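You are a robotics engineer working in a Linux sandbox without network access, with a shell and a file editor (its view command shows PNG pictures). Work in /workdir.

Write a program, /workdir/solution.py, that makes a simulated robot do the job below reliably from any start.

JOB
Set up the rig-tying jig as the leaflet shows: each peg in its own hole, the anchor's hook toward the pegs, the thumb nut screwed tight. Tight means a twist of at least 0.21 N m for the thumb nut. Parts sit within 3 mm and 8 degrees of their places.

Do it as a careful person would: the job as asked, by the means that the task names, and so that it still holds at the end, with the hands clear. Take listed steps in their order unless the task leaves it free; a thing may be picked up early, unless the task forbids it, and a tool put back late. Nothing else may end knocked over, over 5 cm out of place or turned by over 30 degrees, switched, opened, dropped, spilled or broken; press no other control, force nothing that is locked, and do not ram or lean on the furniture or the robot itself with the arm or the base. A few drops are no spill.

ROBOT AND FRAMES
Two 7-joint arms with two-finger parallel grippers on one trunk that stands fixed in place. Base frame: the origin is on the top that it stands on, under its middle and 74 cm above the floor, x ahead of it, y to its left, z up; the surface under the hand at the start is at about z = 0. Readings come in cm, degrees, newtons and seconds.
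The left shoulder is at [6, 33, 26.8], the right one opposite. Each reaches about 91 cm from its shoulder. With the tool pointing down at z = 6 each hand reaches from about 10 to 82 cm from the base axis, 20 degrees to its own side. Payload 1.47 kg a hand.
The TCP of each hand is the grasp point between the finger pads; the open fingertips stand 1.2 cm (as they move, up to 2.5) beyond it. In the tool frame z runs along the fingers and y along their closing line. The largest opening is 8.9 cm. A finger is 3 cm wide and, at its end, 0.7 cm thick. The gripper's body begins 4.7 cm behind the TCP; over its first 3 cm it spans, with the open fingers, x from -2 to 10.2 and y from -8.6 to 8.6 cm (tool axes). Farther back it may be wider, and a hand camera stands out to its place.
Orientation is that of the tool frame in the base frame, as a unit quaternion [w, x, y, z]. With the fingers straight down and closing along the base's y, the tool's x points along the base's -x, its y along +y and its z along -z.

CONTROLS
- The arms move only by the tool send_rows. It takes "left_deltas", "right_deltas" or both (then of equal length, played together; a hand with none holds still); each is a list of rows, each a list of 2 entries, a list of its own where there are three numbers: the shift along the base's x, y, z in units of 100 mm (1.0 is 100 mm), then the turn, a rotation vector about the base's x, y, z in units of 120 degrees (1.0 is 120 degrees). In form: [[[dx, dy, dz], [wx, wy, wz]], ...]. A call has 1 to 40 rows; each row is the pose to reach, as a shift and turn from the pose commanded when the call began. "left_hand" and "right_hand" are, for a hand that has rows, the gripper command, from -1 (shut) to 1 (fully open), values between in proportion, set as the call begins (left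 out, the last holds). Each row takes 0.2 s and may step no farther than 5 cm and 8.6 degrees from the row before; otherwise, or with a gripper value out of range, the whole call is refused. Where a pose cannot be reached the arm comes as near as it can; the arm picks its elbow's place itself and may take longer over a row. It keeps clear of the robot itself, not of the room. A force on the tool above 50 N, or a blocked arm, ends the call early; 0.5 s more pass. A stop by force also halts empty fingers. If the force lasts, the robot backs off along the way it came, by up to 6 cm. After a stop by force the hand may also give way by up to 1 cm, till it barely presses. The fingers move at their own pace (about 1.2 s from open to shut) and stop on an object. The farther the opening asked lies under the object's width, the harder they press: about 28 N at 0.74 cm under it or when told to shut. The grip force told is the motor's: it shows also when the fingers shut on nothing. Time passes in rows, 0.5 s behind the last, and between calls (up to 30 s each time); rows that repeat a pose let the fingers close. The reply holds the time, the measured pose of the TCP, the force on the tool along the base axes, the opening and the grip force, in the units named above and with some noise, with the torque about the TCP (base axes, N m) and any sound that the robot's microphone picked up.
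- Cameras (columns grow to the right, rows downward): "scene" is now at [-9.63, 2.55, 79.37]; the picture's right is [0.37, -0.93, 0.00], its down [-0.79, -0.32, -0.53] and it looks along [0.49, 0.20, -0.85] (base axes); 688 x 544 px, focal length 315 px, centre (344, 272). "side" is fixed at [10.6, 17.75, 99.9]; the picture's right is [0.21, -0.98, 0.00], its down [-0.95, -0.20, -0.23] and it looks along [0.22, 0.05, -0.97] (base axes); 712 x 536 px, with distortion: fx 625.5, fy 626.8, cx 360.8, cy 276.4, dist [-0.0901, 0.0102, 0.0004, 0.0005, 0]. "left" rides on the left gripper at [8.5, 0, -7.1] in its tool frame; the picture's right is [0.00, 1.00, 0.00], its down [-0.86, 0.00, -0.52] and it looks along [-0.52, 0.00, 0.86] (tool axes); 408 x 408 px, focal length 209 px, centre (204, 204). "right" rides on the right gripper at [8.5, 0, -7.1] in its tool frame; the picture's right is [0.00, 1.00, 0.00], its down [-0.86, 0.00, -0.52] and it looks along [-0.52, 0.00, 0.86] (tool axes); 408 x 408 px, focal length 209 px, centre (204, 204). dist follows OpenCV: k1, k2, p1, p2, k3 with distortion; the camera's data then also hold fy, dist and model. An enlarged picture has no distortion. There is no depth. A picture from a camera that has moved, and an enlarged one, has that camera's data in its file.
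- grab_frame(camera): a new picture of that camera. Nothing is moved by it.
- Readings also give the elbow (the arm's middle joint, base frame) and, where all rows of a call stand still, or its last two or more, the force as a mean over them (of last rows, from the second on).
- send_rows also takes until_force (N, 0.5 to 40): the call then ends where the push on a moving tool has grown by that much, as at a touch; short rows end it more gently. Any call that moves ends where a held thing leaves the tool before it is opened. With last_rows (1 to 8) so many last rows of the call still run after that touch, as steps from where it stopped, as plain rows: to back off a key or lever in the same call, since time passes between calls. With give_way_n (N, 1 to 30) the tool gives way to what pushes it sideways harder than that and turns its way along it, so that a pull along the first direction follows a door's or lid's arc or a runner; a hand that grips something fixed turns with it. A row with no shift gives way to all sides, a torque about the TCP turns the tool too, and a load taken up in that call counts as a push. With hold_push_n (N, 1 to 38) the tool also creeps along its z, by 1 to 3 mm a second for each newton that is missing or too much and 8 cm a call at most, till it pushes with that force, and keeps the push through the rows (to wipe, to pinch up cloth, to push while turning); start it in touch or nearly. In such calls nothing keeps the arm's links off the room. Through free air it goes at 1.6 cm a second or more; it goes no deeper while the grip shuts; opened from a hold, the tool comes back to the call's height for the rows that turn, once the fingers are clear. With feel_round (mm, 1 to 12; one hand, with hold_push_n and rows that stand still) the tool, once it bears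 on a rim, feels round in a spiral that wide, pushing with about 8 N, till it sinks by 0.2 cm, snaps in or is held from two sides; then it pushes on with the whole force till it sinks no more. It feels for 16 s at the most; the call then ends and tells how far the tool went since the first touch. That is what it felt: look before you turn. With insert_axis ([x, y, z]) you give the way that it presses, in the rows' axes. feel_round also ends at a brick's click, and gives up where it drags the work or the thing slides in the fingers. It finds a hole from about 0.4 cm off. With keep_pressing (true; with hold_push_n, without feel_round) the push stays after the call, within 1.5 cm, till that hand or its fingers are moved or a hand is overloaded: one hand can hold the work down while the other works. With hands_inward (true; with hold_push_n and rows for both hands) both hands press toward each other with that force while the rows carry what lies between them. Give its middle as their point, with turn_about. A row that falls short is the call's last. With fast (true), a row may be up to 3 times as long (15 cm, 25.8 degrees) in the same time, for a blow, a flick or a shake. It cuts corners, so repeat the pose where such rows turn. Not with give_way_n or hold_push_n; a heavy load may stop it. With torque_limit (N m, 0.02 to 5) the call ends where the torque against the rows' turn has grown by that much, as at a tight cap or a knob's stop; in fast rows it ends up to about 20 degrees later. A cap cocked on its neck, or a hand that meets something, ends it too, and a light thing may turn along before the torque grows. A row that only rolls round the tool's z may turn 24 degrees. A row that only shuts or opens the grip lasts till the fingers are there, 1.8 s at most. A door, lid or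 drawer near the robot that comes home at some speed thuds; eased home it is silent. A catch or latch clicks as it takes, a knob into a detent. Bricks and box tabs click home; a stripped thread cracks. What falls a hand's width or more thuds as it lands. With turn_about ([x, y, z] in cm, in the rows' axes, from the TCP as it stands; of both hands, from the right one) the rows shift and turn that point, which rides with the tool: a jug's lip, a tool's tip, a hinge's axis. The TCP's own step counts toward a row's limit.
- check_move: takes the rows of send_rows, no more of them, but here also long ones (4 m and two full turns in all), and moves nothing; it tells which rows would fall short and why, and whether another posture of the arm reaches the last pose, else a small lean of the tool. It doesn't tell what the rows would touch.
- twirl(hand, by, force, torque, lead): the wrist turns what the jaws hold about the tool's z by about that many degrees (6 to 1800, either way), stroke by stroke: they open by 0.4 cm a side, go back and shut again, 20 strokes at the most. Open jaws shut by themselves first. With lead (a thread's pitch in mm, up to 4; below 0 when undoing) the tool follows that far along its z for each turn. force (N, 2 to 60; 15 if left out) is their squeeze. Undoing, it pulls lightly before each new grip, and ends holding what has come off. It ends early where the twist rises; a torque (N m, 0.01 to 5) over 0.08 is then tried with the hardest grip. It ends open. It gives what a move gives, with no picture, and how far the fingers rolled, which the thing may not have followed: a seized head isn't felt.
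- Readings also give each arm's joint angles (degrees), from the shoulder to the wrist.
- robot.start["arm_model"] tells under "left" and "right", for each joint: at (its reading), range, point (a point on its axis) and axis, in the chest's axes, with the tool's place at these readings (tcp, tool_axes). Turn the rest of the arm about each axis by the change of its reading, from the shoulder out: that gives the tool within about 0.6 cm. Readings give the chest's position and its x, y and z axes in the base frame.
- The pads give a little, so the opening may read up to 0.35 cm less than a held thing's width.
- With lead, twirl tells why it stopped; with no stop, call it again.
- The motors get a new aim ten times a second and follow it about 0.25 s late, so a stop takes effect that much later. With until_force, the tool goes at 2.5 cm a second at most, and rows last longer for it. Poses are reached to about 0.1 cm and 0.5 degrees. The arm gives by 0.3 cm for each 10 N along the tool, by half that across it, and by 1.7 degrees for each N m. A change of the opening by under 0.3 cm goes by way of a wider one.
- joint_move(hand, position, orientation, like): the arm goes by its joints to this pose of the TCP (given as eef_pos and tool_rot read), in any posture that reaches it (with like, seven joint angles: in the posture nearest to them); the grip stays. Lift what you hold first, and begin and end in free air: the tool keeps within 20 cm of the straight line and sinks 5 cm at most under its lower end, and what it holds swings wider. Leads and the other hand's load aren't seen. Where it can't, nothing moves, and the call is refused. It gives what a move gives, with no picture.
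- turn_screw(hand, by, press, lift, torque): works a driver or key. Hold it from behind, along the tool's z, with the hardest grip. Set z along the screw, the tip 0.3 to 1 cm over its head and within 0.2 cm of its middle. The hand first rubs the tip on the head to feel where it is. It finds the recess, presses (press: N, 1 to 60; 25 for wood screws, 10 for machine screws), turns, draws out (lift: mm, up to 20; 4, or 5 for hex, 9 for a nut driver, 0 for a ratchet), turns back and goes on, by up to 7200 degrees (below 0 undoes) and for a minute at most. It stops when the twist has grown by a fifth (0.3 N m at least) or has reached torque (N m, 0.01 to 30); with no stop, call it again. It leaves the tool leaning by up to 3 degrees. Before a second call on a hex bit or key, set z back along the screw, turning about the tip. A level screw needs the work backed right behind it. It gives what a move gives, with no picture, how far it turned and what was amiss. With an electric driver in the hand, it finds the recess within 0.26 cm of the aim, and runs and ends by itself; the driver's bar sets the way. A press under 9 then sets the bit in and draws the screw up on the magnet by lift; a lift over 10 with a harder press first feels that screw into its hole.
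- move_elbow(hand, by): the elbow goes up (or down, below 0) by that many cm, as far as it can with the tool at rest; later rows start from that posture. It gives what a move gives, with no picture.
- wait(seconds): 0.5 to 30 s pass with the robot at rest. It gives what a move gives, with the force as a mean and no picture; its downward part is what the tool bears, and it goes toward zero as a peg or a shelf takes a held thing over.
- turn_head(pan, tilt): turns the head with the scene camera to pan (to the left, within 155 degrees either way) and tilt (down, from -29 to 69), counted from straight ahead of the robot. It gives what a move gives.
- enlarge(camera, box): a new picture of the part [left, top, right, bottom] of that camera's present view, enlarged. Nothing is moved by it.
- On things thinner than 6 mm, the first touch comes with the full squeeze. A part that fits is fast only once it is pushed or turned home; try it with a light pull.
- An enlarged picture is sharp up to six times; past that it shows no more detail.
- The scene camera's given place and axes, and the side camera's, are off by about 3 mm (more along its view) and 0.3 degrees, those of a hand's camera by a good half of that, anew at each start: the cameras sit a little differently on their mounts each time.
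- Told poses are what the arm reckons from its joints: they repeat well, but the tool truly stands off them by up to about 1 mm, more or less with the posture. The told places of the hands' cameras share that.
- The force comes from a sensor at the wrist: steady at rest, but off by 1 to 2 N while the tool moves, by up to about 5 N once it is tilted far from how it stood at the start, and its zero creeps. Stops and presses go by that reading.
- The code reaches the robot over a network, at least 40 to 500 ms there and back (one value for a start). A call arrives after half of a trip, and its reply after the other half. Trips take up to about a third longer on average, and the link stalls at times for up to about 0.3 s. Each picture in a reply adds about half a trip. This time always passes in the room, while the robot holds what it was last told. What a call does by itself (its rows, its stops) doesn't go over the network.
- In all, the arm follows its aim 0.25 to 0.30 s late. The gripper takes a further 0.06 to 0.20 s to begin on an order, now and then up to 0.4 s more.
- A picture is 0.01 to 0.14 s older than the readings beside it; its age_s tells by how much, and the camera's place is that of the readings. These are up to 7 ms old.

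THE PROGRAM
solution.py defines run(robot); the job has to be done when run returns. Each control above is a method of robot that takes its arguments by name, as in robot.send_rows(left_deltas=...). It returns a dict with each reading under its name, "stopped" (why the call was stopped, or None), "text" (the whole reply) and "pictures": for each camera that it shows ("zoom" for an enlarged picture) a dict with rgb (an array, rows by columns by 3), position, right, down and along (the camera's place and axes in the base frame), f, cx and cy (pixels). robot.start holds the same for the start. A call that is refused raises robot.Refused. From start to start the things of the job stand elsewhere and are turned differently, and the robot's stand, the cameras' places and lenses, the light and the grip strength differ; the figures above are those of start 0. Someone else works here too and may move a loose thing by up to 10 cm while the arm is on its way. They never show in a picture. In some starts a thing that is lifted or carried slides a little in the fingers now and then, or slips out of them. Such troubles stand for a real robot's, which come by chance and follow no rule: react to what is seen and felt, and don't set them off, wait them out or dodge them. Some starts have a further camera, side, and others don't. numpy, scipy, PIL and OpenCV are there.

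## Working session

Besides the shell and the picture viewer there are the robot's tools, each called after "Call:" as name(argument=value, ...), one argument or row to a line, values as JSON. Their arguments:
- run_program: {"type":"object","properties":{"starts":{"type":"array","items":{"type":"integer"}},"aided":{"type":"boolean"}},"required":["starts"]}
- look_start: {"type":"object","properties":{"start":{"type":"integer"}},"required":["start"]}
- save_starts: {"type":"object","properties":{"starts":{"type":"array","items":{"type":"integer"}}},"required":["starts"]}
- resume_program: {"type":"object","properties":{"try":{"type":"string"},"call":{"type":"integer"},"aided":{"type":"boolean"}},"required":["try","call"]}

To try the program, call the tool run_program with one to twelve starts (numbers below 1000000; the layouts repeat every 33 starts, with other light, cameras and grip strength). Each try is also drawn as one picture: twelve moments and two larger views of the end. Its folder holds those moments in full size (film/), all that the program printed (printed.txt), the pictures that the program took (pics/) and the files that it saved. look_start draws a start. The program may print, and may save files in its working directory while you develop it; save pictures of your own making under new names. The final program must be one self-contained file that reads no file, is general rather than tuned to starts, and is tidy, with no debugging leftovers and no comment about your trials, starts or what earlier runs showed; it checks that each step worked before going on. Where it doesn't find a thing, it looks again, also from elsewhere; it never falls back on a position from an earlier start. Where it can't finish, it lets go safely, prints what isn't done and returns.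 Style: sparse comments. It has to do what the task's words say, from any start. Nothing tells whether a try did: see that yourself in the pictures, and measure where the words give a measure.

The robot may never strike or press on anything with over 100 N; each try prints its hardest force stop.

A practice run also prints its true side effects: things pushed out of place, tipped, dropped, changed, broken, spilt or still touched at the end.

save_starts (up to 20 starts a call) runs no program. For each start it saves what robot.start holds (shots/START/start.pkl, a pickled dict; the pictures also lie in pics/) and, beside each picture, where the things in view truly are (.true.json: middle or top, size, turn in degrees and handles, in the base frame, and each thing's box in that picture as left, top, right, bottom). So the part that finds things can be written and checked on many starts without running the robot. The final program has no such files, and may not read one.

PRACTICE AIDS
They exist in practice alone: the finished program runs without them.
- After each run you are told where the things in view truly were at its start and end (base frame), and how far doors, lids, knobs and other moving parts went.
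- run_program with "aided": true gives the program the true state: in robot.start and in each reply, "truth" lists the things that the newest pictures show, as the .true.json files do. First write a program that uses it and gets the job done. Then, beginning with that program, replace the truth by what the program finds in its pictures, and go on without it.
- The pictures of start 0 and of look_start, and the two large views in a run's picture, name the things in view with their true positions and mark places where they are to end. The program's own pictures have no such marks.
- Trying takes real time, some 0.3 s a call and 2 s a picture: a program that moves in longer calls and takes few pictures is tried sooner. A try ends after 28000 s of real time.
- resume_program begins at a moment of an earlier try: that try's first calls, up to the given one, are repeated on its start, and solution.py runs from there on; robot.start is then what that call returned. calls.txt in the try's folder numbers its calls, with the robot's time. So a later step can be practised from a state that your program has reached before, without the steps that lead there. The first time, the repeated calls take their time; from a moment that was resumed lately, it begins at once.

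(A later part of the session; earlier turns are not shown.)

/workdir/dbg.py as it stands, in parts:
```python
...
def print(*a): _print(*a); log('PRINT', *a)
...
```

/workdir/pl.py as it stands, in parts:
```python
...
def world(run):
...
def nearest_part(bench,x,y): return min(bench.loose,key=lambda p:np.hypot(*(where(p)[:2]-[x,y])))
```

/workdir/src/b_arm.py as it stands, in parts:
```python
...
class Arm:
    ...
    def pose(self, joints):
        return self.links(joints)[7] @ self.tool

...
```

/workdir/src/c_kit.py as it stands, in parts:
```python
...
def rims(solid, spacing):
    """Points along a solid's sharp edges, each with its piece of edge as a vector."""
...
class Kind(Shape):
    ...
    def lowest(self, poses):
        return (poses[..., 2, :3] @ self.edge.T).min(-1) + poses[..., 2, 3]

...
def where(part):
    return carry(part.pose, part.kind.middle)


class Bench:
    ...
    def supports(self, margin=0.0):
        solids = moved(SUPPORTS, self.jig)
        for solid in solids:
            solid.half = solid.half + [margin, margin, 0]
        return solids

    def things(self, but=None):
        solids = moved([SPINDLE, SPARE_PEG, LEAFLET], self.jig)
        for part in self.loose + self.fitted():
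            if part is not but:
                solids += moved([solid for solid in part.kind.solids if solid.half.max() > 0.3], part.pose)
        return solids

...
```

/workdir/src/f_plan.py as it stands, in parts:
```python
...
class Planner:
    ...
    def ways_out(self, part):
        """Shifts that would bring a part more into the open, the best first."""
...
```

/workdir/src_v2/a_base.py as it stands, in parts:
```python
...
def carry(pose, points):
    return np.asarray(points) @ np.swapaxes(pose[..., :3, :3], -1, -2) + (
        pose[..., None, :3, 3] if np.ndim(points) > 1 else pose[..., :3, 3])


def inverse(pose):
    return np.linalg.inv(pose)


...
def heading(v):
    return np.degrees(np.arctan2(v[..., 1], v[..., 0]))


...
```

```bash
cd /workdir && cat src/g_eyes.py
```

```text
# ---------------------------------------------------------------- looking

def blocked(points, eye, group, margin):
    """Which points have one of the balls between them and the eye."""
    way = (eye - points)[:, None]
    offset = group[:, :3] - points[:, None]
    share = np.clip(np.sum(offset * way, -1) / np.sum(way * way, -1), 0, 1)
    miss = np.linalg.norm(offset - share[..., None] * way, axis=-1) - group[:, 3]
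    return ((miss < margin) & (np.linalg.norm(group[:, :3] - eye, axis=1) > 14)).any(1)


class Eyes:
    """Takes pictures and keeps the bench up to date with them."""

    def __init__(self, rig, bench):
        self.rig, self.bench = rig, bench
        self.full = {camera: View.of(rig.now["pictures"][camera]) for camera in ("scene", *HANDS)}
        self.lens = {hand: inverse(rig.pose(hand)) @ self.full[hand].pose for hand in HANDS}
        self.mounts = {camera: np.eye(4) for camera in self.full}
        self.phantoms = []

    def camera(self, hand, tool):
        view = copy.copy(self.full[hand])
        view.pose = tool @ self.lens[hand]
        return view

    def zoom(self, camera, corner, size):
        corner = np.clip(corner, 0, self.full[camera].size - size)
        reply = self.rig.call("enlarge", camera=camera, box=[int(edge) for edge in (*corner, *(corner + size))])
        return View.of(reply["pictures"]["zoom"], self.mounts[camera])

    def look(self, hand, point, reach):
        """An enlarged picture from the hand of what lies within reach of a point."""
        view = self.camera(hand, self.rig.pose(hand))
        half = int(np.clip(1.1 * reach * view.scale(point), view.size.min() / 12, view.size.min() / 2))
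        return self.zoom(hand, view.pixels(point).astype(int) - half, 2 * half)

    def mosaic(self, points, times=5):
        """Enlarged pictures from the head of the region round these points, joined into one."""
        full = self.full["scene"]
        pixels = full.pixels(points)
        low, high = np.maximum(pixels.min(0), 0).astype(int), np.minimum(pixels.max(0), full.size).astype(int)
        size, tile = tuple((high - low) * times), full.size // times
        whole = View(np.zeros((*size[::-1], 3), np.uint8), full.pose @ self.mounts["scene"], full.focal * times,
                     (full.centre + 0.5 - low) * times - 0.5, np.zeros(size[::-1], np.uint8))
        hull = cv2.convexHull(pixels.astype(np.float32))
        for corner in itertools.product(*map(range, low, high, tile - 2)):
            if cv2.intersectConvexConvex(hull, np.float32(corner + tile * [[0, 0], [1, 0], [1, 1], [0, 1]]))[0] > 60:
                piece = self.zoom("scene", np.array(corner) - 1, tile)
                warp = whole.lens @ inverse(piece.lens)
                there = cv2.warpPerspective(piece.valid, warp, size, flags=cv2.INTER_NEAREST) > 0
                whole.rgb[there] = cv2.warpPerspective(piece.rgb, warp, size, borderMode=cv2.BORDER_REPLICATE)[there]
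                whole.valid[there] = 1
        return whole

    def region(self, xs, ys, zs):
        return carry(self.bench.jig, list(itertools.product(xs, ys, zs)))

    def fingers(self, hand):
        opening = self.rig.opening(hand)
        solids = [box((3.3, 1.5, 6), (0, side * (opening / 2 + 0.78), finger_tip(opening) - 2.97)) for side in (1, -1)]
        return moved(solids + [box((5.8, 12, 4), (0, 0, -6.6))], self.rig.pose(hand))

    def find_jig(self):
        for pan, tilt in ((0, 60), (35, 55), (-35, 55), (0, 45)):
            self.rig.call("turn_head", pan=pan, tilt=tilt)
            self.rig.call("wait", seconds=0.5)
            self.full["scene"] = View.of(self.rig.call("grab_frame", camera="scene")["pictures"]["scene"])
            try:
                self.bench.jig = glimpse_jig(self.full["scene"])
                view = self.mosaic(self.region((-21, 21), (-9, 9), (2, 5)), 3)
                seen = [fit_jig(view, self.bench.jig @ turn(Z, yaw), 2.5, np.arange(-4, 4.1, 0.5)) for yaw in (0, 180)]
            except Trouble:
                continue
            pose, share = max(seen, key=lambda fitted: fitted[1])
            if share > 0.55:
                self.bench.jig = frame(pose[:3, 3] * [1, 1, 0], Z, pose[:3, 0])
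                return view
        raise Trouble("the jig was not found")

    def calibrate_hand(self, hand):
        """Looks at the jig from three sides, turning only the wrist."""
        rig, ways = self.rig, []
        for x, yaw in itertools.product((-6, 0, 6), range(0, 360, 15)):
            tool = self.bench.jig @ shift(x, 0, 14) @ turn(Z, yaw) @ DOWN
            way = rig.roomy_posture(hand, tool, EASY * [1, 1, 1, 1, 1, 1, 0] - [0, 0, 0, 0, 0, 0, 120])
            if way and way.joints[6] < -100:
                ways.append((way.cost + abs(x) / 30, tool, way.joints))
        if not ways:
            raise Trouble(f"the {hand} hand does not reach over the jig")
        _, tool, joints = min(ways, key=lambda way: way[0])
        sense = np.sign(rig.arms[hand].axis[6] @ rig.arms[hand].tool[:3, 2])
        views, covers = [], []
        for roll in (0, 120, 240):
            if not rig.go(hand, tool @ turn(Z, sense * roll), joints + [0, 0, 0, 0, 0, 0, roll]):
                raise Trouble(f"the {hand} hand does not get over the jig")
            rig.set_opening(hand, FULL_OPENING)
            views.append(self.look(hand, tool[:3, 3] - 11 * Z, 9))
            covers.append(self.fingers(hand))
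        self.mounts[hand], jig = calibrate(views, covers, self.bench.jig, [0.2] * 6, [1, 1, 0.02, 0.1, 0.1, 2])
        self.bench.jig = frame(jig[:3, 3] * [1, 1, 0], Z, jig[:3, 0])

    def calibrate_head(self, view):
        self.mounts["scene"], _ = calibrate([view], [()], self.bench.jig, [0.35] * 6, [0.02] * 3 + [0.05] * 3)

    def viewpoint(self, point, distance_to, cells, leans):
        """The hand and pose from which most of the cells round a point are seen."""
        rig, options = self.rig, []
        for hand, yaw, lean in itertools.product(HANDS, range(0, 360, 30), leans):
            tool = turn(Z, yaw) @ DOWN @ turn(Y, lean)
            lens = tool @ self.lens[hand]
            tool[:3, 3] = point - distance_to * unit(lens[:3, :3] @ [0, -0.28, 1]) - lens[:3, 3]
            tool = rig.hover(hand, tool)
            way = rig.roomy_posture(hand, tool, EASY if rig.is_parked(hand) else rig.joints(hand))
            if way and solid_gap(carry_balls(tool, HAND_BALLS), self.bench.room()) > 1.5:
                view = self.camera(hand, tool)
                body = np.vstack([MAST, rig.parked[other_hand(hand)], *rig.arms[hand].body(way.joints)[:7]])
                seen = (np.abs(view.pixels(cells) / view.size - [0.5, 0.35]) < 0.24).all(1) & ~blocked(cells, view.eye, body, 1.0)
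                merit = np.log(seen.sum() + 0.1) - 0.15 * way.cost - 0.3 * rig.is_parked(hand)
                options.append(SimpleNamespace(merit=merit, hand=hand, tool=tool, joints=way.joints, seen=seen))
        return max(options, key=lambda option: option.merit, default=None)

    def visit(self, point, distance_to, cells=None, leans=(20, 0, -15)):
        """Brings an open hand to where its camera sees a point."""
        for _ in range(4):
            viewpoint = self.viewpoint(point, distance_to, point[None] if cells is None else cells, leans)
            if viewpoint and self.rig.go(viewpoint.hand, viewpoint.tool, viewpoint.joints):
                self.rig.set_opening(viewpoint.hand, FULL_OPENING)
                return viewpoint
            distance_to, leans = distance_to + 3, (20, 0, -15, -30)
        raise Trouble("no hand gets to where it would see that place")

    def wide_look(self, hand):
        size = self.full[hand].size
        return self.zoom(hand, (size * [0.2, 0.05]).astype(int), (size * 0.6).astype(int))

    def read_leaflet(self):
        plan = read_plan(self.mosaic(self.region((-2, 25), (22, 30), (0, 12))))
        plan = plan or read_plan(self.mosaic(self.region((-35, 35), (20, 42), (0, 28))))
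        for point in self.region((14, 0, -14), [26], [5]):
            with suppress(Trouble):
                plan = plan or read_plan(self.wide_look(self.visit(point, 26).hand))
        if not plan:
            raise Trouble("the leaflet could not be read")
        return plan

    def spot(self, view, cover=()):
        """Adds the loose parts that a view shows to those known, as many of each kind as are needed."""
        bench, body = self.bench, self.rig.body()
        found, cues = list(bench.loose), {}
        wanted = {seat.kind: None for seat in bench.seats if not seat.filled}
        for kind in wanted:
            for paint in [paint for paint in kind.faces if paint not in ("green", "white")]:
                cues[paint] = seeds(view, bench, paint) if paint not in cues else cues[paint]
                points = view.on_level(cues[paint], 2.0)
                for pixel in cues[paint][~blocked(points, view.eye, body, -0.7)][:14]:
                    sure = [part for part in found if part.edges > 0.7 and part.paint > 0.6 and part.kind is kind]
                    if any(np.linalg.norm(view.pixels(where(part)) - pixel) < part.kind.radius * view.scale(where(part)) for part in sure):
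                        continue
                    try:
                        found.append(identify(view, bench, kind, pixel, 2.2, cover))
                    except Trouble:
                        continue
        bench.loose = []
        for part in sorted(filter(plausible, found), key=lambda part: -part.score):
            doubted = sum(kind is part.kind and np.linalg.norm(point - where(part)) < 2 for kind, point in self.phantoms)
            if bench.missing(part.kind) > 0 and doubted < 2 and not any(overlap(part, other) for other in bench.loose + bench.fitted()):
                bench.loose.append(part)

    def search(self, kinds):
        """Looks over the table from the head, then with a hand wherever needed, till no part of these kinds is missing."""
        rig, bench = self.rig, self.bench
        rig.park_both()
        view = self.mosaic(self.region((-50, 50), (-27, 22), (0, 4)))
        cells = self.region(np.arange(-48, 49, 3), np.arange(-27, 21, 3), [1.5])
        cells = cells[np.linalg.norm(cells[:, None] - rig.body()[:, :3], axis=-1).min(1) > 8]
        unseen = blocked(cells, view.eye, rig.body(), 1.5) | ~view.shows(view.pixels(cells))
        bench.loose = [part for part in bench.loose if blocked(where(part)[None], view.eye, rig.body(), 1.5)[0]]
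        self.spot(view)
        likely = np.exp(-np.maximum(distance(moved([BOARD], bench.jig)[0], cells) - 4, 0) / 3)
        for unseen in (unseen & (likely > 0.05), likely > 0.01):
            while unseen.any() and any(bench.missing(kind) > 0 for kind in kinds):
                crowd = np.exp(-np.sum((cells[:, None] - cells) ** 2, -1) / 120) @ (unseen * likely)
                point = cells[(crowd * unseen).argmax()]
                with suppress(Trouble):
                    viewpoint = self.visit(point, 28, cells[unseen])
                    unseen[unseen] = ~viewpoint.seen
                    self.spot(self.wide_look(viewpoint.hand), self.fingers(viewpoint.hand))
                unseen &= np.linalg.norm(cells - point, axis=1) > 4

    def refresh(self, hand, part):
        """Looks closely at a loose part; where it has gone, looks round for it."""
        kind, before = part.kind, where(part)
        view, cover = self.look(hand, before, kind.radius + 2), self.fingers(hand)
        seen = identify(view, self.bench, kind, view.pixels(before), 1.5, cover)
        if plausible(seen):
            vars(part).update(vars(seen), pose=kind.nearest(seen.pose, part.pose), close=True)
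            return
        self.bench.forget(part)
        self.phantoms.append((kind, before))
        self.spot(self.look(hand, before, 13), cover)
        raise Trouble(f"the {kind.name} is not where it was")

    def jig_here(self, view, cover):
        """The jig's pose as the hand's camera has it in this posture."""
        jig = self.bench.jig
        cover = cover + [solid for part in self.bench.fitted() for solid in moved(part.kind.solids, part.pose)]
        point = carry(inverse(jig), view.on_level(view.centre, PLATE_TOP))
        pose = fit(view, JIG, jig, staying(jig, point, np.eye(3), [0.15, 0.15, 0.08, 0.05, 0.05, 0.2]), cover)
        return pose if match(view, JIG, pose, 0.1, cover).share > 0.5 else jig

    def check_seat(self, view, seat, cover):
        """Sees whether a seat's part sits in it; the sighting tells how high it stands above its place."""
        kind = seat.kind
        pose = self.jig_here(view, cover + moved(kind.solids, self.bench.jig @ seat.pose)) @ seat.pose
        cover = cover + moved([PLATE], pose @ inverse(seat.pose))
        near, found = close_up(view, kind, carry(pose, kind.middle)), []
        yaws = [0] if kind.round else range(0, 360 // len(kind.twins), 90)
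        for lift, yaw in itertools.product(np.arange(0, seat.entry - seat.pose[2, 3] + 0.3, 0.45), yaws):
            start = pose @ shift(z=lift) @ turn(Z, yaw)
            upright = staying(start, 0 * Z, np.eye(3), [0.05, 0.05, 0.5, 1, 1, 3])
            found.append(judge(near, kind, fit(near, kind, start, upright, cover), cover))
        seen = max(found, key=lambda sighting: sighting.score)
        seen.lift = seen.pose[2, 3] - pose[2, 3]
        there = seen.edges > 0.5 and seen.score > 2.5 and seen.paint > (0.1 if kind is ANCHOR else 0.35)
        seen.home = there and seen.lift < 0.3 and likeness(kind, seen.pose, pose) < 7
        return seen


def overlap(part, other):
    return min(distance(solid, carry(part.pose, part.kind.edge[::3] * 0.7 + part.kind.middle * 0.3)).min()
               for solid in moved(other.kind.solids, other.pose)) < 0
```

```bash
cd /workdir && cat src/h_job.py; cat t_why.py pl.py kl.py dbg.py
```

```text
# ---------------------------------------------------------------- the job

TRIES = 12
ABOVE_ENTRY, WASHER_DROP, NUT_REST = 0.7, 0.6, 0.8
TWIST = 1.45 * TIGHT


class Job:
    """Brings the parts to their seats one by one, checking each step."""

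    def __init__(self, robot):
        self.bench = Bench()
        self.rig = Rig(robot, self.bench)
        self.eyes = Eyes(self.rig, self.bench)
        self.planner = Planner(self.rig, self.bench)
        self.hold = None

    def prepare(self):
        eyes = self.eyes
        self.rig.park_both()
        view = eyes.find_jig()
        for hand in HANDS:
            try:
                eyes.calibrate_hand(hand)
            except Trouble as trouble:
                print(f"The {hand} camera keeps its given place: {trouble}.")
        eyes.calibrate_head(view)
        self.rig.park_both()
        self.bench.seats = seats(eyes.read_leaflet())

    def approach(self, part, seat):
        """Brings an open hand over a part; gives the plan as a close look corrects it, or None if there is no grip."""
        rig, planner, eyes = self.rig, self.planner, self.eyes
        for _ in range(10):
            plan = planner.picking(part, planner.seating(seat)) or planner.picking(part, planner.stopover(part))
            if not plan and part.close:
                return None
            if not plan:
                eyes.refresh(eyes.visit(where(part), 20).hand, part)
            elif rig.go(plan.hand, plan.above, plan.joints):
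                rig.set_opening(plan.hand, max(plan.grip.opening, plan.grip.width + 1.6))
                before = part.pose
                eyes.refresh(plan.hand, part)
                tool = part.pose @ inverse(before) @ plan.tool
                if (apart(tool, plan.tool) < [1.0, 6]).all() and planner.is_clear(part, tool, plan.grip, placing=False):
                    if rig.opening(plan.hand) > plan.grip.opening + 0.3:
                        rig.set_opening(plan.hand, plan.grip.opening)
                    if rig.can_slide(plan.hand, tool):
                        plan.tool = tool
                        return plan
                    planner.shunned.append((plan.hand, plan.tool))
        raise Trouble(f"no grip on the {part.kind.name} held up at a close look")

    def push(self, part):
        """Pushes a part out of a tight place with the fingertips."""
        rig, plan = self.rig, self.planner.pushing(part)
        if not plan:
            self.forgive()
            self.bench.forget(part)
            raise Trouble(f"the {part.kind.name} can't be taken where it lies")
        hand, end = plan.hand, shift(*plan.way) @ plan.tool
        self.planner.shunned.append((hand, plan.tool))
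        if not rig.go(hand, plan.above, plan.joints):
            raise Trouble(f"the hand did not get behind the {part.kind.name}")
        rig.set_opening(hand, 0.1)
        if not rig.can_slide(hand, plan.tool, end) or not rig.slide(hand, plan.tool, step=0.35, until_force=5):
            raise Trouble(f"the fingers did not get behind the {part.kind.name}")
        rig.slide(hand, end, step=0.15, until_force=8)
        part.pose, part.close = shift(*(rig.pose(hand) - plan.tool)[:3, 3] * [0.9, 0.9, 0]) @ part.pose, False
        rig.slide(hand, shift(*-0.3 * unit(plan.way)) @ rig.pose(hand))
        self.eyes.refresh(self.eyes.visit(where(part), 20).hand, part)

    def take(self, part, plan):
        rig, hand, kind, grip = self.rig, plan.hand, part.kind, copy.copy(plan.grip)
        rig.settle(hand, shift(z=rig.pose(hand)[2, 3] - plan.tool[2, 3]) @ plan.tool, 1)
        rig.slide(hand, plan.tool, step=0.35, until_force=6)
        if apart(rig.pose(hand), plan.tool)[0] > 0.4:
            self.planner.shunned.append((hand, plan.tool))
            raise Trouble(f"the fingers met something on their way to the {kind.name}")
        if grip.cost > 1:
            rig.settle(hand, plan.tool, 2)
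        rig.set_opening(hand, grip.width - kind.squeeze)
        if not rig.squeezing(hand) or not -0.55 < rig.opening(hand) - grip.width < 0.35:
            rig.set_opening(hand, max(grip.opening, rig.opening(hand) + 0.7))
            self.planner.shunned.append((hand, plan.tool))
            raise Trouble(f"the fingers did not close well on the {kind.name}")
        grip.pose = inverse(rig.pose(hand)) @ plan.tool @ grip.pose
        grip.pose[1, 3] = plan.grip.pose[1, 3]
        self.hold = SimpleNamespace(hand=hand, part=part, kind=kind, grip=grip)
        self.bench.forget(part)
        if not kind.flat:
            self.inspect(lifted=False)
        if kind is NUT and distance(SPINDLE, carry(inverse(self.bench.jig), where(part))) < 0.5:
            self.unscrew(hand)
        rig.rise(hand)
        self.inspect()

    def held_pose(self):
        return self.rig.pose(self.hold.hand) @ self.hold.grip.pose

    def inspect(self, lifted=True):
        """Sees how the part sits in the fingers."""
        hold, rig = self.hold, self.rig
        if not rig.squeezing(hold.hand):
            raise Trouble(f"the {hold.kind.name} slipped out of the fingers")
        view = self.eyes.look(hold.hand, carry(self.held_pose(), hold.kind.middle), hold.kind.radius + 1.5)
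        seen = in_hand(view, hold.kind, rig.pose(hold.hand), hold.grip.pose, self.eyes.fingers(hold.hand), lifted)
        if seen.edges < 0.4:
            raise Trouble(f"the {hold.kind.name} does not sit in the fingers as it should")
        if not lifted or (apart(seen.pose, self.held_pose()) > [0.15, 1.5]).any():
            hold.grip.pose = inverse(rig.pose(hold.hand)) @ seen.pose
        rig.load[hold.hand] = load_of(hold.kind, hold.grip.pose)

    def carry_to(self, goal):
        """Brings the held part over the best of a goal's poses and gives that one."""
        hold, rig, planner = self.hold, self.rig, self.planner
        for _ in range(8):
            way = planner.placing(hold.hand, hold.part, hold.grip, goal, rig.joints(hold.hand))
            if not way:
                break
            if rig.go(hold.hand, way.above, way.joints):
                self.inspect()
                tool = way.target @ inverse(hold.grip.pose)
                if (apart(tool, way.tool) < [1.0, 5]).all() and planner.is_clear(hold.part, tool, hold.grip, placing=True):
                    if rig.can_slide(hold.hand, tool):
                        return way.target
                    planner.shunned.append((hold.hand, way.tool))
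        raise Trouble(f"the {hold.kind.name} can't be put there as it is held")

    def let_go(self):
        hold, self.hold = self.hold, None
        self.rig.load[hold.hand] = NO_LOAD
        self.rig.set_opening(hold.hand, hold.grip.opening)
        self.rig.rise(hold.hand)

    def set_down(self):
        """Puts the held part gently on a free place of the mat."""
        hold, rig = self.hold, self.rig
        target = self.carry_to(self.planner.stopover(hold.part))
        tool = target @ inverse(hold.grip.pose)
        rig.slide(hold.hand, shift(z=1.0) @ tool, step=0.5, until_force=6)
        rig.slide(hold.hand, shift(z=-0.5) @ tool, step=0.06, until_force=3)
        hold.part.pose, hold.part.close = shift(z=MAT_TOP - hold.kind.lowest(target)) @ target, False
        self.bench.loose.append(hold.part)
        self.let_go()

    def aim(self, seat):
        """Holds the part just over its seat, by sight; gives the height of its foot when it is home."""
        hold, rig, eyes = self.hold, self.rig, self.eyes
        jig, raised = self.bench.jig, seat.pose @ shift(z=seat.entry - seat.pose[2, 3] + ABOVE_ENTRY)

        def tool():
            return hold.kind.nearest(jig @ raised, self.held_pose()) @ inverse(hold.grip.pose)

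        for _ in range(3):
            rig.slide(hold.hand, tool(), step=0.5, until_force=6)
            self.inspect()
            cover = eyes.fingers(hold.hand) + moved(hold.kind.solids, self.held_pose())
            jig = eyes.jig_here(eyes.look(hold.hand, carry(jig, raised[:3, 3]), 8), cover)
            if (apart(rig.pose(hold.hand), tool()) < [0.5, 3]).all():
                break
        rig.settle(hold.hand, tool(), 4)
        return (jig @ seat.pose)[2, 3]

    def insert(self, seat):
        """Lowers the held part into its seat, feeling for the hole if it meets the rim."""
        hold, rig = self.hold, self.rig
        rest = WASHER_DROP if hold.kind.flat else NUT_REST if hold.kind is NUT else 0.0
        beyond, push = (0.0, 4) if hold.kind.flat else (0.5, 9)

        def to_go():
            return self.held_pose()[2, 3] - home - rest

        def lower(force):
            rig.slide(hold.hand, shift(z=-to_go() - beyond) @ rig.pose(hold.hand), step=0.1, until_force=force)

        for _ in range(3):
            home = self.aim(seat)
            lower(0.7 * push)
            if to_go() > (0.4 if hold.kind.flat else 0.15):
                rig.stay(hold.hand, hold_push_n=push, feel_round=4, insert_axis=[0, 0, -1])
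                if to_go() > 0.15:
                    lower(push + 1)
            if to_go() < (0.2 if hold.kind is NUT else 0.4):
                return
            clear = max(seat.entry + ABOVE_ENTRY - self.held_pose()[2, 3], 0.3)
            rig.slide(hold.hand, shift(z=clear) @ rig.pose(hold.hand), step=0.3)
        seat.misses += 1
        raise Trouble(f"the {hold.kind.name} did not go into its place")

    def screw(self, seat):
        """Turns the nut down; tells whether the twist rose to where it is tight."""
        rig, hand, tip = self.rig, self.hold.hand, finger_tip(self.hold.grip.width)
        tips = carry(rig.pose(hand), tip * Z) * [1, 1, 0] + (seat.pose[2, 3] + 0.65) * Z
        rig.load[hand] = NO_LOAD
        for angle in (360, *[1440] * 5):
            stopped = rig.call("twirl", hand=hand, by=angle, lead=THREAD_LEAD, torque=TWIST)["stopped"]
            if "torque asked" in (stopped or ""):
                return True
            rig.slide(hand, frame(tips + tip * Z, -Z, rig.pose(hand)[:3, 0]), step=0.1, until_force=6)
        return False

    def unscrew(self, hand):
        for _ in range(6):
            self.rig.call("twirl", hand=hand, by=-1440, lead=-THREAD_LEAD, torque=2 * TWIST)
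            if self.rig.squeezing(hand):
                return
        raise Trouble("the thumb nut did not come off")

    def confirm(self, hand, seat):
        """Looks whether a seat's part is home; one that sits there wrongly counts as loose."""
        eyes = self.eyes
        view = eyes.look(hand, carry(self.bench.jig @ seat.pose, seat.kind.middle), seat.kind.radius + 3.5)
        seat.filled = False
        seen = eyes.check_seat(view, seat, eyes.fingers(hand))
        seat.filled = bool(seen.home and seat.tight)
        if not seat.filled and plausible(seen):
            self.bench.loose.append(seen)

    def look_at(self, seat):
        point = carry(self.bench.jig @ seat.pose, seat.kind.middle)
        self.confirm(self.eyes.visit(point, 18, leans=(-12,)).hand, seat)

    def fill(self, seat, attempt):
        """One attempt to bring a part to its seat, or at least to where it can be taken better."""
        bench, kind = self.bench, seat.kind
        if attempt and not any(part.kind is kind for part in bench.loose):
            self.look_at(seat)
        if seat.filled:
            return
        if not any(part.kind is kind for part in bench.loose):
            self.eyes.search([kind] if attempt else [other.kind for other in bench.seats])
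        parts = [part for part in bench.loose if part.kind is kind]
        if not parts:
            raise Trouble(f"the {kind.name} was not found")
        part = min(parts, key=lambda part: np.linalg.norm(where(part) - carry(bench.jig, seat.pose[:3, 3])))
        plan = self.approach(part, seat)
        if not plan:
            return self.push(part)
        self.take(part, plan)
        if not plan.goal.seat:
            return self.set_down()
        self.carry_to(plan.goal)
        self.insert(seat)
        if kind is NUT:
            seat.tight = self.screw(seat)
        self.let_go()
        self.confirm(plan.hand, seat)

    def forgive(self):
        """Lets the poses that failed be tried again."""
        self.planner.shunned.clear()
        self.rig.refused = {hand: [] for hand in HANDS}

    def recover(self):
        """Leaves both hands empty and over the work."""
        rig, hold = self.rig, self.hold
        for _ in range(2):
            try:
                if self.hold and rig.squeezing(hold.hand):
                    rig.rise(hold.hand)
                    self.set_down()
            except Trouble:
                self.forgive()
        while self.hold and rig.squeezing(hold.hand) and rig.slide(
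                hold.hand, shift(z=-8) @ rig.pose(hold.hand), step=0.25, until_force=4):
            pass
        if self.hold:
            self.let_go()
        for hand in HANDS:
            rig.rise(hand)

    def complete(self, seat):
        for attempt in range(TRIES):
            try:
                self.fill(seat, attempt)
            except Trouble as trouble:
                print(f"Trying again: {trouble}.")
                with suppress(Trouble):
                    self.recover()
            if seat.filled:
                return self.forgive()
        raise Trouble(f"the {seat.kind.name} could not be fitted")

    def work(self):
        self.prepare()
        for _ in range(3):
            for seat in self.bench.seats:
                if not seat.filled:
                    self.complete(seat)
            for seat in self.bench.seats:
                if seat.entry == PLATE_TOP or seat.kind is NUT:
                    self.look_at(seat)
            if all(seat.filled for seat in self.bench.seats):
                return
        raise Trouble("not all parts stayed in their places")


def run(robot):
    job = Job(robot)
    try:
        job.work()
        print("The jig is set up.")
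    except Trouble as trouble:
        left = ", ".join(seat.kind.name for seat in job.bench.seats if not seat.filled)
        print(f"Stopped because {trouble}. Not done: {left or ('the last check' if job.bench.seats else 'the whole jig')}.")
    try:
        job.recover()
        job.rig.park_both()
    except Trouble as trouble:
        print(f"The hands could not be parked: {trouble}.")
exec(open('/workdir/pl.py').read())
def chain(pl,bench,part,verbose=True):
    seat=[s for s in bench.seats if s.kind is part.kind][0]; out=[]; t0=time.time()
    for step in range(4):
        plan=pl.picking(part,pl.seating(seat)) or pl.picking(part,pl.stopover(part))
        if not plan:
            d=pl.pushing(part)
            if not d: out.append('NONE'); break
            out.append('push %s t%.0f %s'%(d.hand,tilt_of(d.tool),d.way)); part.pose=shift(*d.way)@part.pose; continue
        g=pl.rig.robot_gap(plan.hand,pl.rig.arms[plan.hand].body(plan.joints),pl.rig.parked[other_hand(plan.hand)])
        out.append('%s c%.1f t%.0f>%.0f w%.1f/%.1f a%.1f d%.2f g%.1f %s'%(plan.hand[0],plan.cost,tilt_of(plan.tool),tilt_of(plan.place.tool),plan.grip.width,plan.grip.opening,plan.grip.aside,finger_tip(plan.grip.width)-min([carry(plan.grip.pose,p[0]) for p in part.kind.pinches if p[2]==plan.grip.width],key=lambda q:abs(q[0]-plan.grip.aside))[2],g,'SEAT' if plan.goal.seat else 'z%.0f+%.2f'%(plan.place.target[2,2],part.kind.lowest(plan.place.target)-1.2)))
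        if plan.goal.seat: break
        part.pose=shift(z=1.2-part.kind.lowest(plan.place.target))@plan.place.target
    return ' | '.join(out)+' %.0fs'%(time.time()-t0)
if __name__=='__main__':
  for a in sys.argv[1:]:
    run,x,y=a.split(','); bench,rig,eyes,pl=world(run); part=nearest_part(bench,float(x),float(y))
    print(run,part.kind.name,where(part),chain(pl,bench,part),flush=True)
import sys,os
exec(open('/workdir/kl.py').read())
PEGPLAN={HOLES[0]:'red',HOLES[3]:'yellow',HOLES[5]:'red',HOLES[7]:'blue',HOLES[10]:'blue'}
class R: start=pickle.load(open('/workdir/shots/2/start.pkl','rb'))
def world(run):
    bench=Bench(); bench.seats=seats(PEGPLAN); rig=Rig(R,bench); eyes=Eyes(rig,bench)
    for h in HANDS: rig.now[h+'_joint angles']=PARKED
    cache=f'/workdir/runs/{run}/world.pkl'
    if not os.path.exists(cache):
        for f in sorted(glob.glob(f'/workdir/runs/{run}/k*'))[:5]:
            if 'spot' not in f: break
            d=kload(f); bench.jig=d['jig']; eyes.spot(d['view'],d['cover'])
        pickle.dump((bench.jig,[(p.kind.name,p.pose) for p in bench.loose]),open(cache,'wb'))
    bench.jig,L=pickle.load(open(cache,'rb')); bench.loose=[SimpleNamespace(kind=KINDS[k],pose=p,score=9,edges=.8,paint=.8) for k,p in L]
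    return bench,rig,eyes,Planner(rig,bench)
def nearest_part(bench,x,y): return min(bench.loose,key=lambda p:np.hypot(*(where(p)[:2]-[x,y])))
import pickle
exec(open('/workdir/vt.py').read())
KINDS={k.name:k for k in NAMES.values()}
def kload(f):
    d=pickle.load(open(f,'rb')); rgb=cv2.imdecode(d['png'],1)
    d['view']=View(rgb,d['pose'],d['focal'],d['centre'],np.unpackbits(d['valid'])[:rgb.shape[0]*rgb.shape[1]].reshape(rgb.shape[:2])); d['n']=int(f.split('/')[-1][1:4])
    if 'kind' in d: d['kind']=KINDS[d['kind']]
    return d
def truth_of(d,kind,pose):
    c=[t for t in d['truth'] if NAMES.get(t['name']) is kind and 'size' in t]
    return min(c,key=lambda t:np.linalg.norm(centre(kind,pose)-t['centre'])) if c else None
import time, pickle, traceback
np.set_printoptions(precision=2, suppress=True, linewidth=170)
NAMES = {'hook anchor': ANCHOR, 'line guide': GUIDE, 'felt pad': FELT, 'brake disc': DISC, 'leader spool': SPOOL, 'thumb nut': NUT, 'red peg': PEGS['red'], 'blue peg': PEGS['blue'], 'yellow peg': PEGS['yellow']}
D = SimpleNamespace(log=None, rig=None, n=0, calls=0, truth=[], job=None)
def log(*a):
    if D.log is None: D.log = open('log.txt', 'w')
    D.log.write('%4d %5.0f ' % (D.calls, D.rig.now['t'] if D.rig else 0) + ' '.join(str(x) for x in a) + '\n'); D.log.flush()
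_print = print
def print(*a): _print(*a); log('PRINT', *a)
def centre(kind, pose): return carry(pose, kind.middle + [0.65 * (kind is ANCHOR), 0, 0])
def err(kind, pose):
    c = [t for t in D.truth if NAMES.get(t['name']) is kind and 'size' in t]
    own = 'at %s tilt %.0f yaw %.0f' % (centre(kind, pose), angle_between(pose[:3, 2], Z), heading(pose[:3, 0]))
    if not c: return own
    t = min(c, key=lambda t: np.linalg.norm(centre(kind, pose) - t['centre']))
    return own + ' ERR %s (tilt %s yaw %s)' % (centre(kind, pose) - t['centre'], t['tilt'], t['yaw'])
def snap(tag, view, kind, pose, cover=()):
    D.n += 1
    try:
        reach = kind.radius + 1.2
        v = view.around(carry(pose, kind.middle), reach, 120 / reach); im = (255 * (v.rgb / 255.) ** .75).astype('u1')
        _, p, n, l = kind.outline(pose, v, cover)
        for q in p[l > 0.02]: cv2.circle(im, (int(q[0] * 8), int(q[1] * 8)), 5, (0, 255, 255), -1, cv2.LINE_AA, 3)
        cv2.imwrite('s%03d_%s.jpg' % (D.n, tag), im[..., ::-1])
    except Exception as e: log('snapfail', e)
    return '#%d' % D.n
def keep(tag, view, **more):
    pickle.dump(dict(png=cv2.imencode('.jpg', view.rgb, [cv2.IMWRITE_JPEG_QUALITY, 97])[1], pose=view.pose, focal=view.focal, centre=view.centre, valid=np.packbits(view.valid), jig=D.job.bench.jig, truth=D.truth, **more), open('k%03d_%s.pkl' % (D.n, tag), 'wb'))
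def sc(s): return 'sc %.1f e %.2f p %.2f' % (s.score, s.edges, s.paint)
_call = Rig.call
def call(self, name, **a):
    D.rig = self; D.calls += 1
    try: r = _call(self, name, **a)
    except Trouble as e:
        log('TROUBLE in', name, e)
        if name == 'joint_move':
            h = a['hand']; q = np.array(a['like']); log('   from', self.joints(h).round(), self.pose(h)[:3, 3].round(), 'to', q.round(), np.round(a['position']), 'gaps', self.gaps(h, np.linspace(self.joints(h), q, 5))[:, 0].round(1), 'open', self.opening(h))
        raise
    D.text = r.get('text', '')
    for l in D.text.split('\n'):
        if 'thud' in l or 'crack' in l: log('SOUND', l)
    if r.get('truth') and 'pictures' in r and r['pictures']: D.truth = r['truth']
    opts = {k: v for k, v in a.items() if k in ('until_force', 'hold_push_n', 'by')}
    if r.get('stopped') or 'hold_push_n' in a or name == 'twirl':
        h = a.get('hand') or ('left' if 'left_deltas' in a else 'right')
        log('  ', name, opts, 'stopped:', str(r.get('stopped'))[:60], 'pos', np.array(r.get(h + '_eef_pos')), 'F', np.array(r.get(h + '_ft_force')), [l for l in r['text'].split('\n') if l.startswith(('fingers rolled', 'sound', 'felt', 'since', 'heard', 'twist'))])
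        if name == 'twirl' or 'hold_push_n' in a: open('texts.txt', 'a').write(r['text'] + '\n\n')
    return r
Rig.call = call
def hook(owner, name, after):
    old = getattr(owner, name) if owner else globals()[name]
    def new(*a, **k):
        t0 = time.process_time(); r = old(*a, **k); D.dt = time.process_time() - t0; after(r, *a, **k); return r
    setattr(owner, name, new) if owner else globals().__setitem__(name, new)
def a_identify(r, view, bench, kind, pixel, reach=1.5, cover=()):
    if reach < 2: log('  refresh', kind.name, err(kind, r.pose), sc(r), snap('ref', view, kind, r.pose, cover)); keep('ref', view, kind=kind.name, pixel=pixel, cover=cover)
hook(None, 'identify', a_identify)
def a_in_hand(r, view, kind, tool, grip, cover, lifted):
    g = inverse(tool) @ r.pose
    log('  in_hand' if lifted else '  closed', kind.name, 'moved', carry(g, kind.middle) - carry(grip, kind.middle), turn_between(grip, g).round(1), err(kind, r.pose), sc(r), snap('hand', view, kind, r.pose, cover)); keep('hand', view, kind=kind.name, tool=tool, grip=grip, cover=cover, lifted=lifted)
hook(None, 'in_hand', a_in_hand)
def a_check(r, self, view, seat, cover):
    log('  check', seat.kind.name, 'home', r.home, 'lift %.2f' % r.lift, err(seat.kind, r.pose), sc(r), snap('seat', view, seat.kind, r.pose, cover)); keep('seat', view, kind=seat.kind.name, seat=seat.pose, cover=cover)
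hook(Eyes, 'check_seat', a_check)
hook(Eyes, 'jig_here', lambda r, self, view, cover: log('   jig_here', (lambda p: carry(r, p) - carry(self.bench.jig, p))(carry(inverse(self.bench.jig), view.on_level(view.centre, PLATE_TOP))), 'same' * (r is self.bench.jig)))
hook(Eyes, 'calibrate_hand', lambda r, self, hand: log('cal', hand, self.mounts[hand][:3, 3], turn_between(np.eye(4), self.mounts[hand]), 'jig', self.bench.jig[:3, 3], '%.2f' % heading(self.bench.jig[:3, 0])))
def a_spot(r, self, view, cover=()):
    D.n += 1; log('spot %.1fs #%d' % (D.dt, D.n), 'eye', view.eye, 'missing', [k.name for k in {s.kind for s in self.bench.seats} if self.bench.missing(k) > 0]); keep('spot', view, cover=cover)
    for p in self.bench.loose:
        if not hasattr(p, 'told'): p.told = 1; log('   ', p.kind.name, err(p.kind, p.pose), sc(p))
hook(Eyes, 'spot', a_spot)
def a_pick(r, self, part, goal):
    g = r and self.rig.robot_gap(r.hand, self.rig.arms[r.hand].body(r.joints), self.rig.parked[other_hand(r.hand)])
    log(' plan %.0fs' % D.dt, part.kind.name, 'stopover' * (not goal.seat), r and '%s cost %.1f tilt %.0f -> %.0f w %.1f/%.1f aside %.2f gc %.1f gap %.1f tcp %s z%.0f' % (r.hand, r.cost, tilt_of(r.tool), tilt_of(r.place.tool), r.grip.width, r.grip.opening, r.grip.aside, r.grip.cost, g, r.tool[:3, 3], r.place.target[2, 2]))
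hook(Planner, 'picking', a_pick)
hook(Planner, 'pushing', lambda r, self, part: log(' DRAG %.0fs' % D.dt, r and (r.hand, r.way, r.tool[:3, 3], tilt_of(r.tool))))
hook(Rig, 'can_slide', lambda r, self, hand, pose, *f: r or log(' CANT SLIDE', hand, pose[:3, 3], self.joints(hand), self.gaps(hand, self.joints(hand)), D.text[:200]))
hook(Job, 'take', lambda r, self, part, plan: log('  taken, opening', self.rig.opening(plan.hand), 'force', self.rig.now[plan.hand + '_finger_force']))
hook(Job, 'insert', lambda r, self, seat: log('  inserted lift %.2f' % (self.held_pose()[2, 3] - seat.pose[2, 3])))
_slide = Rig.slide
def slide(self, hand, pose, step=2.0, **o):
    before = self.pose(hand); r = _slide(self, hand, pose, step, **o)
    open('slides.txt', 'a').write('%s step %.2f %s way %s miss %s %s\n' % (hand, step, o, pose[:3, 3] - before[:3, 3], self.pose(hand)[:3, 3] - pose[:3, 3], turn_between(pose, self.pose(hand)))); return r
Rig.slide = slide
_fill = Job.fill
def fill(self, seat, attempt): log('FILL', seat.kind.name, attempt); return _fill(self, seat, attempt)
Job.fill = fill
_init = Job.__init__
def init(self, robot): D.job = self; _init(self, robot)
Job.__init__ = init
_run = run
def run(robot):
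    try: _run(robot)
    except Exception: log(traceback.format_exc()); raise
    log('END')
```

```bash
cd /workdir && cat > t_push.py <<'EOF'
exec(open('/workdir/pl.py').read())
for a in sys.argv[1:]:
    run,x,y=a.split(','); bench,rig,eyes,pl=world(run); part=nearest_part(bench,float(x),float(y))
    print(run,part.kind.name,'jig',bench.jig[:3,3],heading(bench.jig[:3,0]),'at',where(part),'local',carry(inverse(bench.jig),where(part)),'axis',(inverse(bench.jig)@part.pose)[:3,2],'x',(inverse(bench.jig)@part.pose)[:3,0],'low',part.kind.lowest(part.pose))
    for p in bench.loose: print('   ',p.kind.name,where(p),carry(inverse(bench.jig),where(p)))
    w=pl.ways_out(part); print(len(w),w[:6])
EOF
python t_push.py 012_start13,16.7,29.6 012_start17,24.1,23 014_start15,23.6,27.8 012_start9,18,39.7; ls runs/014_start13 | head -30; ls runs/014_start13/film
```

```text
012_start13 blue peg jig [30.18  2.94  0.  ] -89.92079982978323 at [16.74 29.56  0.7 ] local [-26.65 -13.41   0.7 ] axis [ 0.61 -0.79  0.  ] x [-0.  0.  1.] low -0.00040030666976953455
    spool [ 38.58 -24.56   2.3 ] [27.51  8.37  2.3 ]
    felt pad [ 24.67 -20.57   2.25] [23.5  -5.54  2.25]
    brake disc [42.2  -4.06  2.2 ] [ 7.01 12.02  2.2 ]
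    guide [20.21  8.83  3.74] [-5.91 -9.96  3.74]
    blue peg [16.74 29.56  0.7 ] [-26.65 -13.41   0.7 ]
    blue peg [43.46 25.02  3.43] [-22.07  13.31   3.43]
    yellow peg [46.96 20.53  3.43] [-17.57  16.8    3.43]
    red peg [38.87 31.33  3.43] [-28.38   8.73   3.43]
    anchor [19.36 23.11  3.34] [-20.18 -10.79   3.34]
    red peg [47.57  9.34  3.43] [-6.38 17.4   3.43]
    thumb nut [ 17.59 -11.12   1.48] [ 14.04 -12.61   1.48]
12 [array([ -2.83, -10.63,   0.  ]), array([-2.06, -7.73,  0.  ]), array([-5.49, -9.53,  0.  ]), array([-1.29, -4.83,  0.  ]), array([ 0.01, -5.  ,  0.  ]), array([ 0. , -2.5,  0. ])]
012_start17 blue peg jig [30.21  2.91  0.  ] -89.84455447533553 at [24.1  22.93  1.9 ] local [-20.04  -6.05   1.9 ] axis [ 0.4  -0.92  0.  ] x [-0.  0.  1.] low 1.1999329037705841
    spool [ 36.99 -28.25   2.3 ] [31.18  6.7   2.3 ]
    felt pad [ 24.77 -20.59   2.25] [23.48 -5.5   2.25]
    guide [39.89 26.04  3.74] [-23.1    9.74   3.74]
    brake disc [42.24 -4.06  2.2 ] [ 7.   12.01  2.2 ]
    blue peg [24.1  22.93  1.9 ] [-20.04  -6.05   1.9 ]
    thumb nut [17.9  -8.62  0.95] [ 11.49 -12.34   0.95]
    yellow peg [45.79  7.84  3.43] [-4.89 15.59  3.43]
    anchor [16.21 11.86  2.14] [ -8.99 -13.98   2.14]
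    red peg [17.37 31.66  2.23] [-28.79 -12.76   2.23]
    red peg [19.45 37.88  2.23] [-35.   -10.66   2.23]
    blue peg [15.64  3.82  2.24] [ -0.95 -14.57   2.24]
2 [array([-2.41, -0.65,  0.  ]), array([-3.53, -3.55,  0.  ])]
014_start15 blue peg jig [30.21  8.09  0.  ] -89.98393903319526 at [23.69 27.87  1.9 ] local [-19.78  -6.52   1.9 ] axis [ 0.63 -0.77 -0.  ] x [ 0. -0.  1.] low 1.1999448389494807
    spool [ 28.   -26.53   2.14] [34.62 -2.22  2.14]
    felt pad [ 24.68 -15.42   2.25] [23.51 -5.54  2.25]
    guide [44.14 -8.04  3.74] [16.13 13.93  3.74]
    brake disc [42.23  1.08  2.2 ] [ 7.01 12.02  2.2 ]
    red peg [46.82 16.38  3.43] [-8.28 16.61  3.43]
    anchor [19.35 41.02  3.34] [-32.94 -10.86   3.34]
    thumb nut [49.62  5.16  1.95] [ 2.93 19.41  1.95]
    blue peg [23.69 27.87  1.9 ] [-19.78  -6.52   1.9 ]
    yellow peg [15.31 22.03  2.23] [-13.94 -14.9    2.23]
    red peg [15.93 26.42  2.23] [-18.33 -14.28   2.23]
    blue peg [20.78 26.63  3.43] [-18.54  -9.42   3.43]
2 [array([-2.5 , -4.33,  0.  ]), array([ -2.84, -10.63,   0.  ])]
012_start9 anchor jig [30.2   2.87  0.  ] -89.9019119544321 at [18.03 39.66  2.14] local [-36.81 -12.11   2.14] axis [-0.  0. -1.] x [0.89 0.46 0.  ] low -0.00014561674874080666
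    spool [ 16.45 -24.98   1.1 ] [ 27.83 -13.8    1.1 ]
    guide [ 41.76 -15.74   3.74] [18.63 11.53  3.74]
    felt pad [ 24.72 -20.65   2.25] [23.51 -5.52  2.25]
    brake disc [42.22 -4.12  2.2 ] [ 7.01 12.01  2.2 ]
    yellow peg [41.57 23.19  3.43] [-20.3   11.41   3.43]
    anchor [18.03 39.66  2.14] [-36.81 -12.11   2.14]
    blue peg [44.25 36.09  3.43] [-33.2   14.11   3.43]
    blue peg [49.26 26.49  3.43] [-23.58  19.1    3.43]
    thumb nut [14.95 -2.02  0.75] [  4.87 -15.26   0.75]
    red peg [21.38 23.87  3.43] [-21.02  -8.78   3.43]
    red peg [20.69 10.56  3.43] [-7.71 -9.49  3.43]
32 [array([2.49, 4.33, 0.  ]), array([3.53, 3.54, 0.  ]), array([4.33, 2.51, 0.  ]), array([1.29, 4.83, 0.  ]), array([-0.01,  8.  ,  0.  ]), array([2.06, 7.73, 0.  ])]
calls.txt
film
film.png
k001_spot.pkl
k002_ref.pkl
k003_hand.pkl
k004_hand.pkl
k005_hand.pkl
k006_hand.pkl
k007_seat.pkl
k008_ref.pkl
k009_hand.pkl
k010_hand.pkl
k011_hand.pkl
k012_hand.pkl
k013_seat.pkl
k014_ref.pkl
k015_hand.pkl
k016_hand.pkl
k017_hand.pkl
k018_hand.pkl
k019_seat.pkl
k020_ref.pkl
k021_ref.pkl
k022_ref.pkl
k023_ref.pkl
k024_ref.pkl
k025_ref.pkl
k026_ref.pkl
k027_ref.pkl
00_0s.png
01_35s.png
02_99s.png
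03_145s.png
04_240s.png
05_337s.png
06_524s.png
07_742s.png
08_921s.png
09_1080s.png
10_1335s.png
11_1530s.png
```

```bash
cd /workdir && cat > top.py <<'EOF'
def topmap(bench,rig,c,half=16,S=16,extra=()):
    im=np.full((2*half*S,2*half*S,3),235,'u1')
    P=lambda p:np.column_stack([(c[1]-p[:,1]+half)*S,(c[0]-p[:,0]+half)*S]).astype(np.int32)
    def draw(s,col,fill=True):
        h=cv2.convexHull(P(rims(s,0.3)[0]))
        cv2.fillConvexPoly(im,h,col) if fill else None; cv2.polylines(im,[h],True,(0,0,0),1)
    for s in sorted(bench.supports()[1:],key=lambda s:s.pose[2,3]+s.half[2]): draw(s,(100,int(130+35*(s.pose[2,3]+s.half[2])),120))
    for s in rig.posts: draw(s,(170,170,170))
    for s in bench.things()[:2]+bench.things()[3:]: draw(s,{'red':(0,0,255),'blue':(255,0,0),'yellow':(0,220,220),'brass':(0,160,200)}.get(s.paint,(90,90,90)))
    for g in extra:
        for b in g[g[:,2]-g[:,3]<5]: cv2.circle(im,tuple(map(int,P(b[None])[0])),int(b[3]*S),(200,0,200),1)
    return im
EOF
cat > t_map.py <<'EOF'
exec(open('/workdir/pl.py').read()); exec(open('/workdir/top.py').read())
ims=[]
for a in sys.argv[1:]:
    run,x,y=a.split(','); bench,rig,eyes,pl=world(run); part=nearest_part(bench,float(x),float(y))
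    ims.append(topmap(bench,rig,where(part)))
cv2.imwrite('v/a.png',np.vstack([np.hstack(ims[:2]),np.hstack(ims[2:])]))
EOF
python t_map.py 012_start13,16.7,29.6 012_start17,24.1,23 014_start15,23.6,27.8 012_start9,18,39.7
```

```text
(no output)
```

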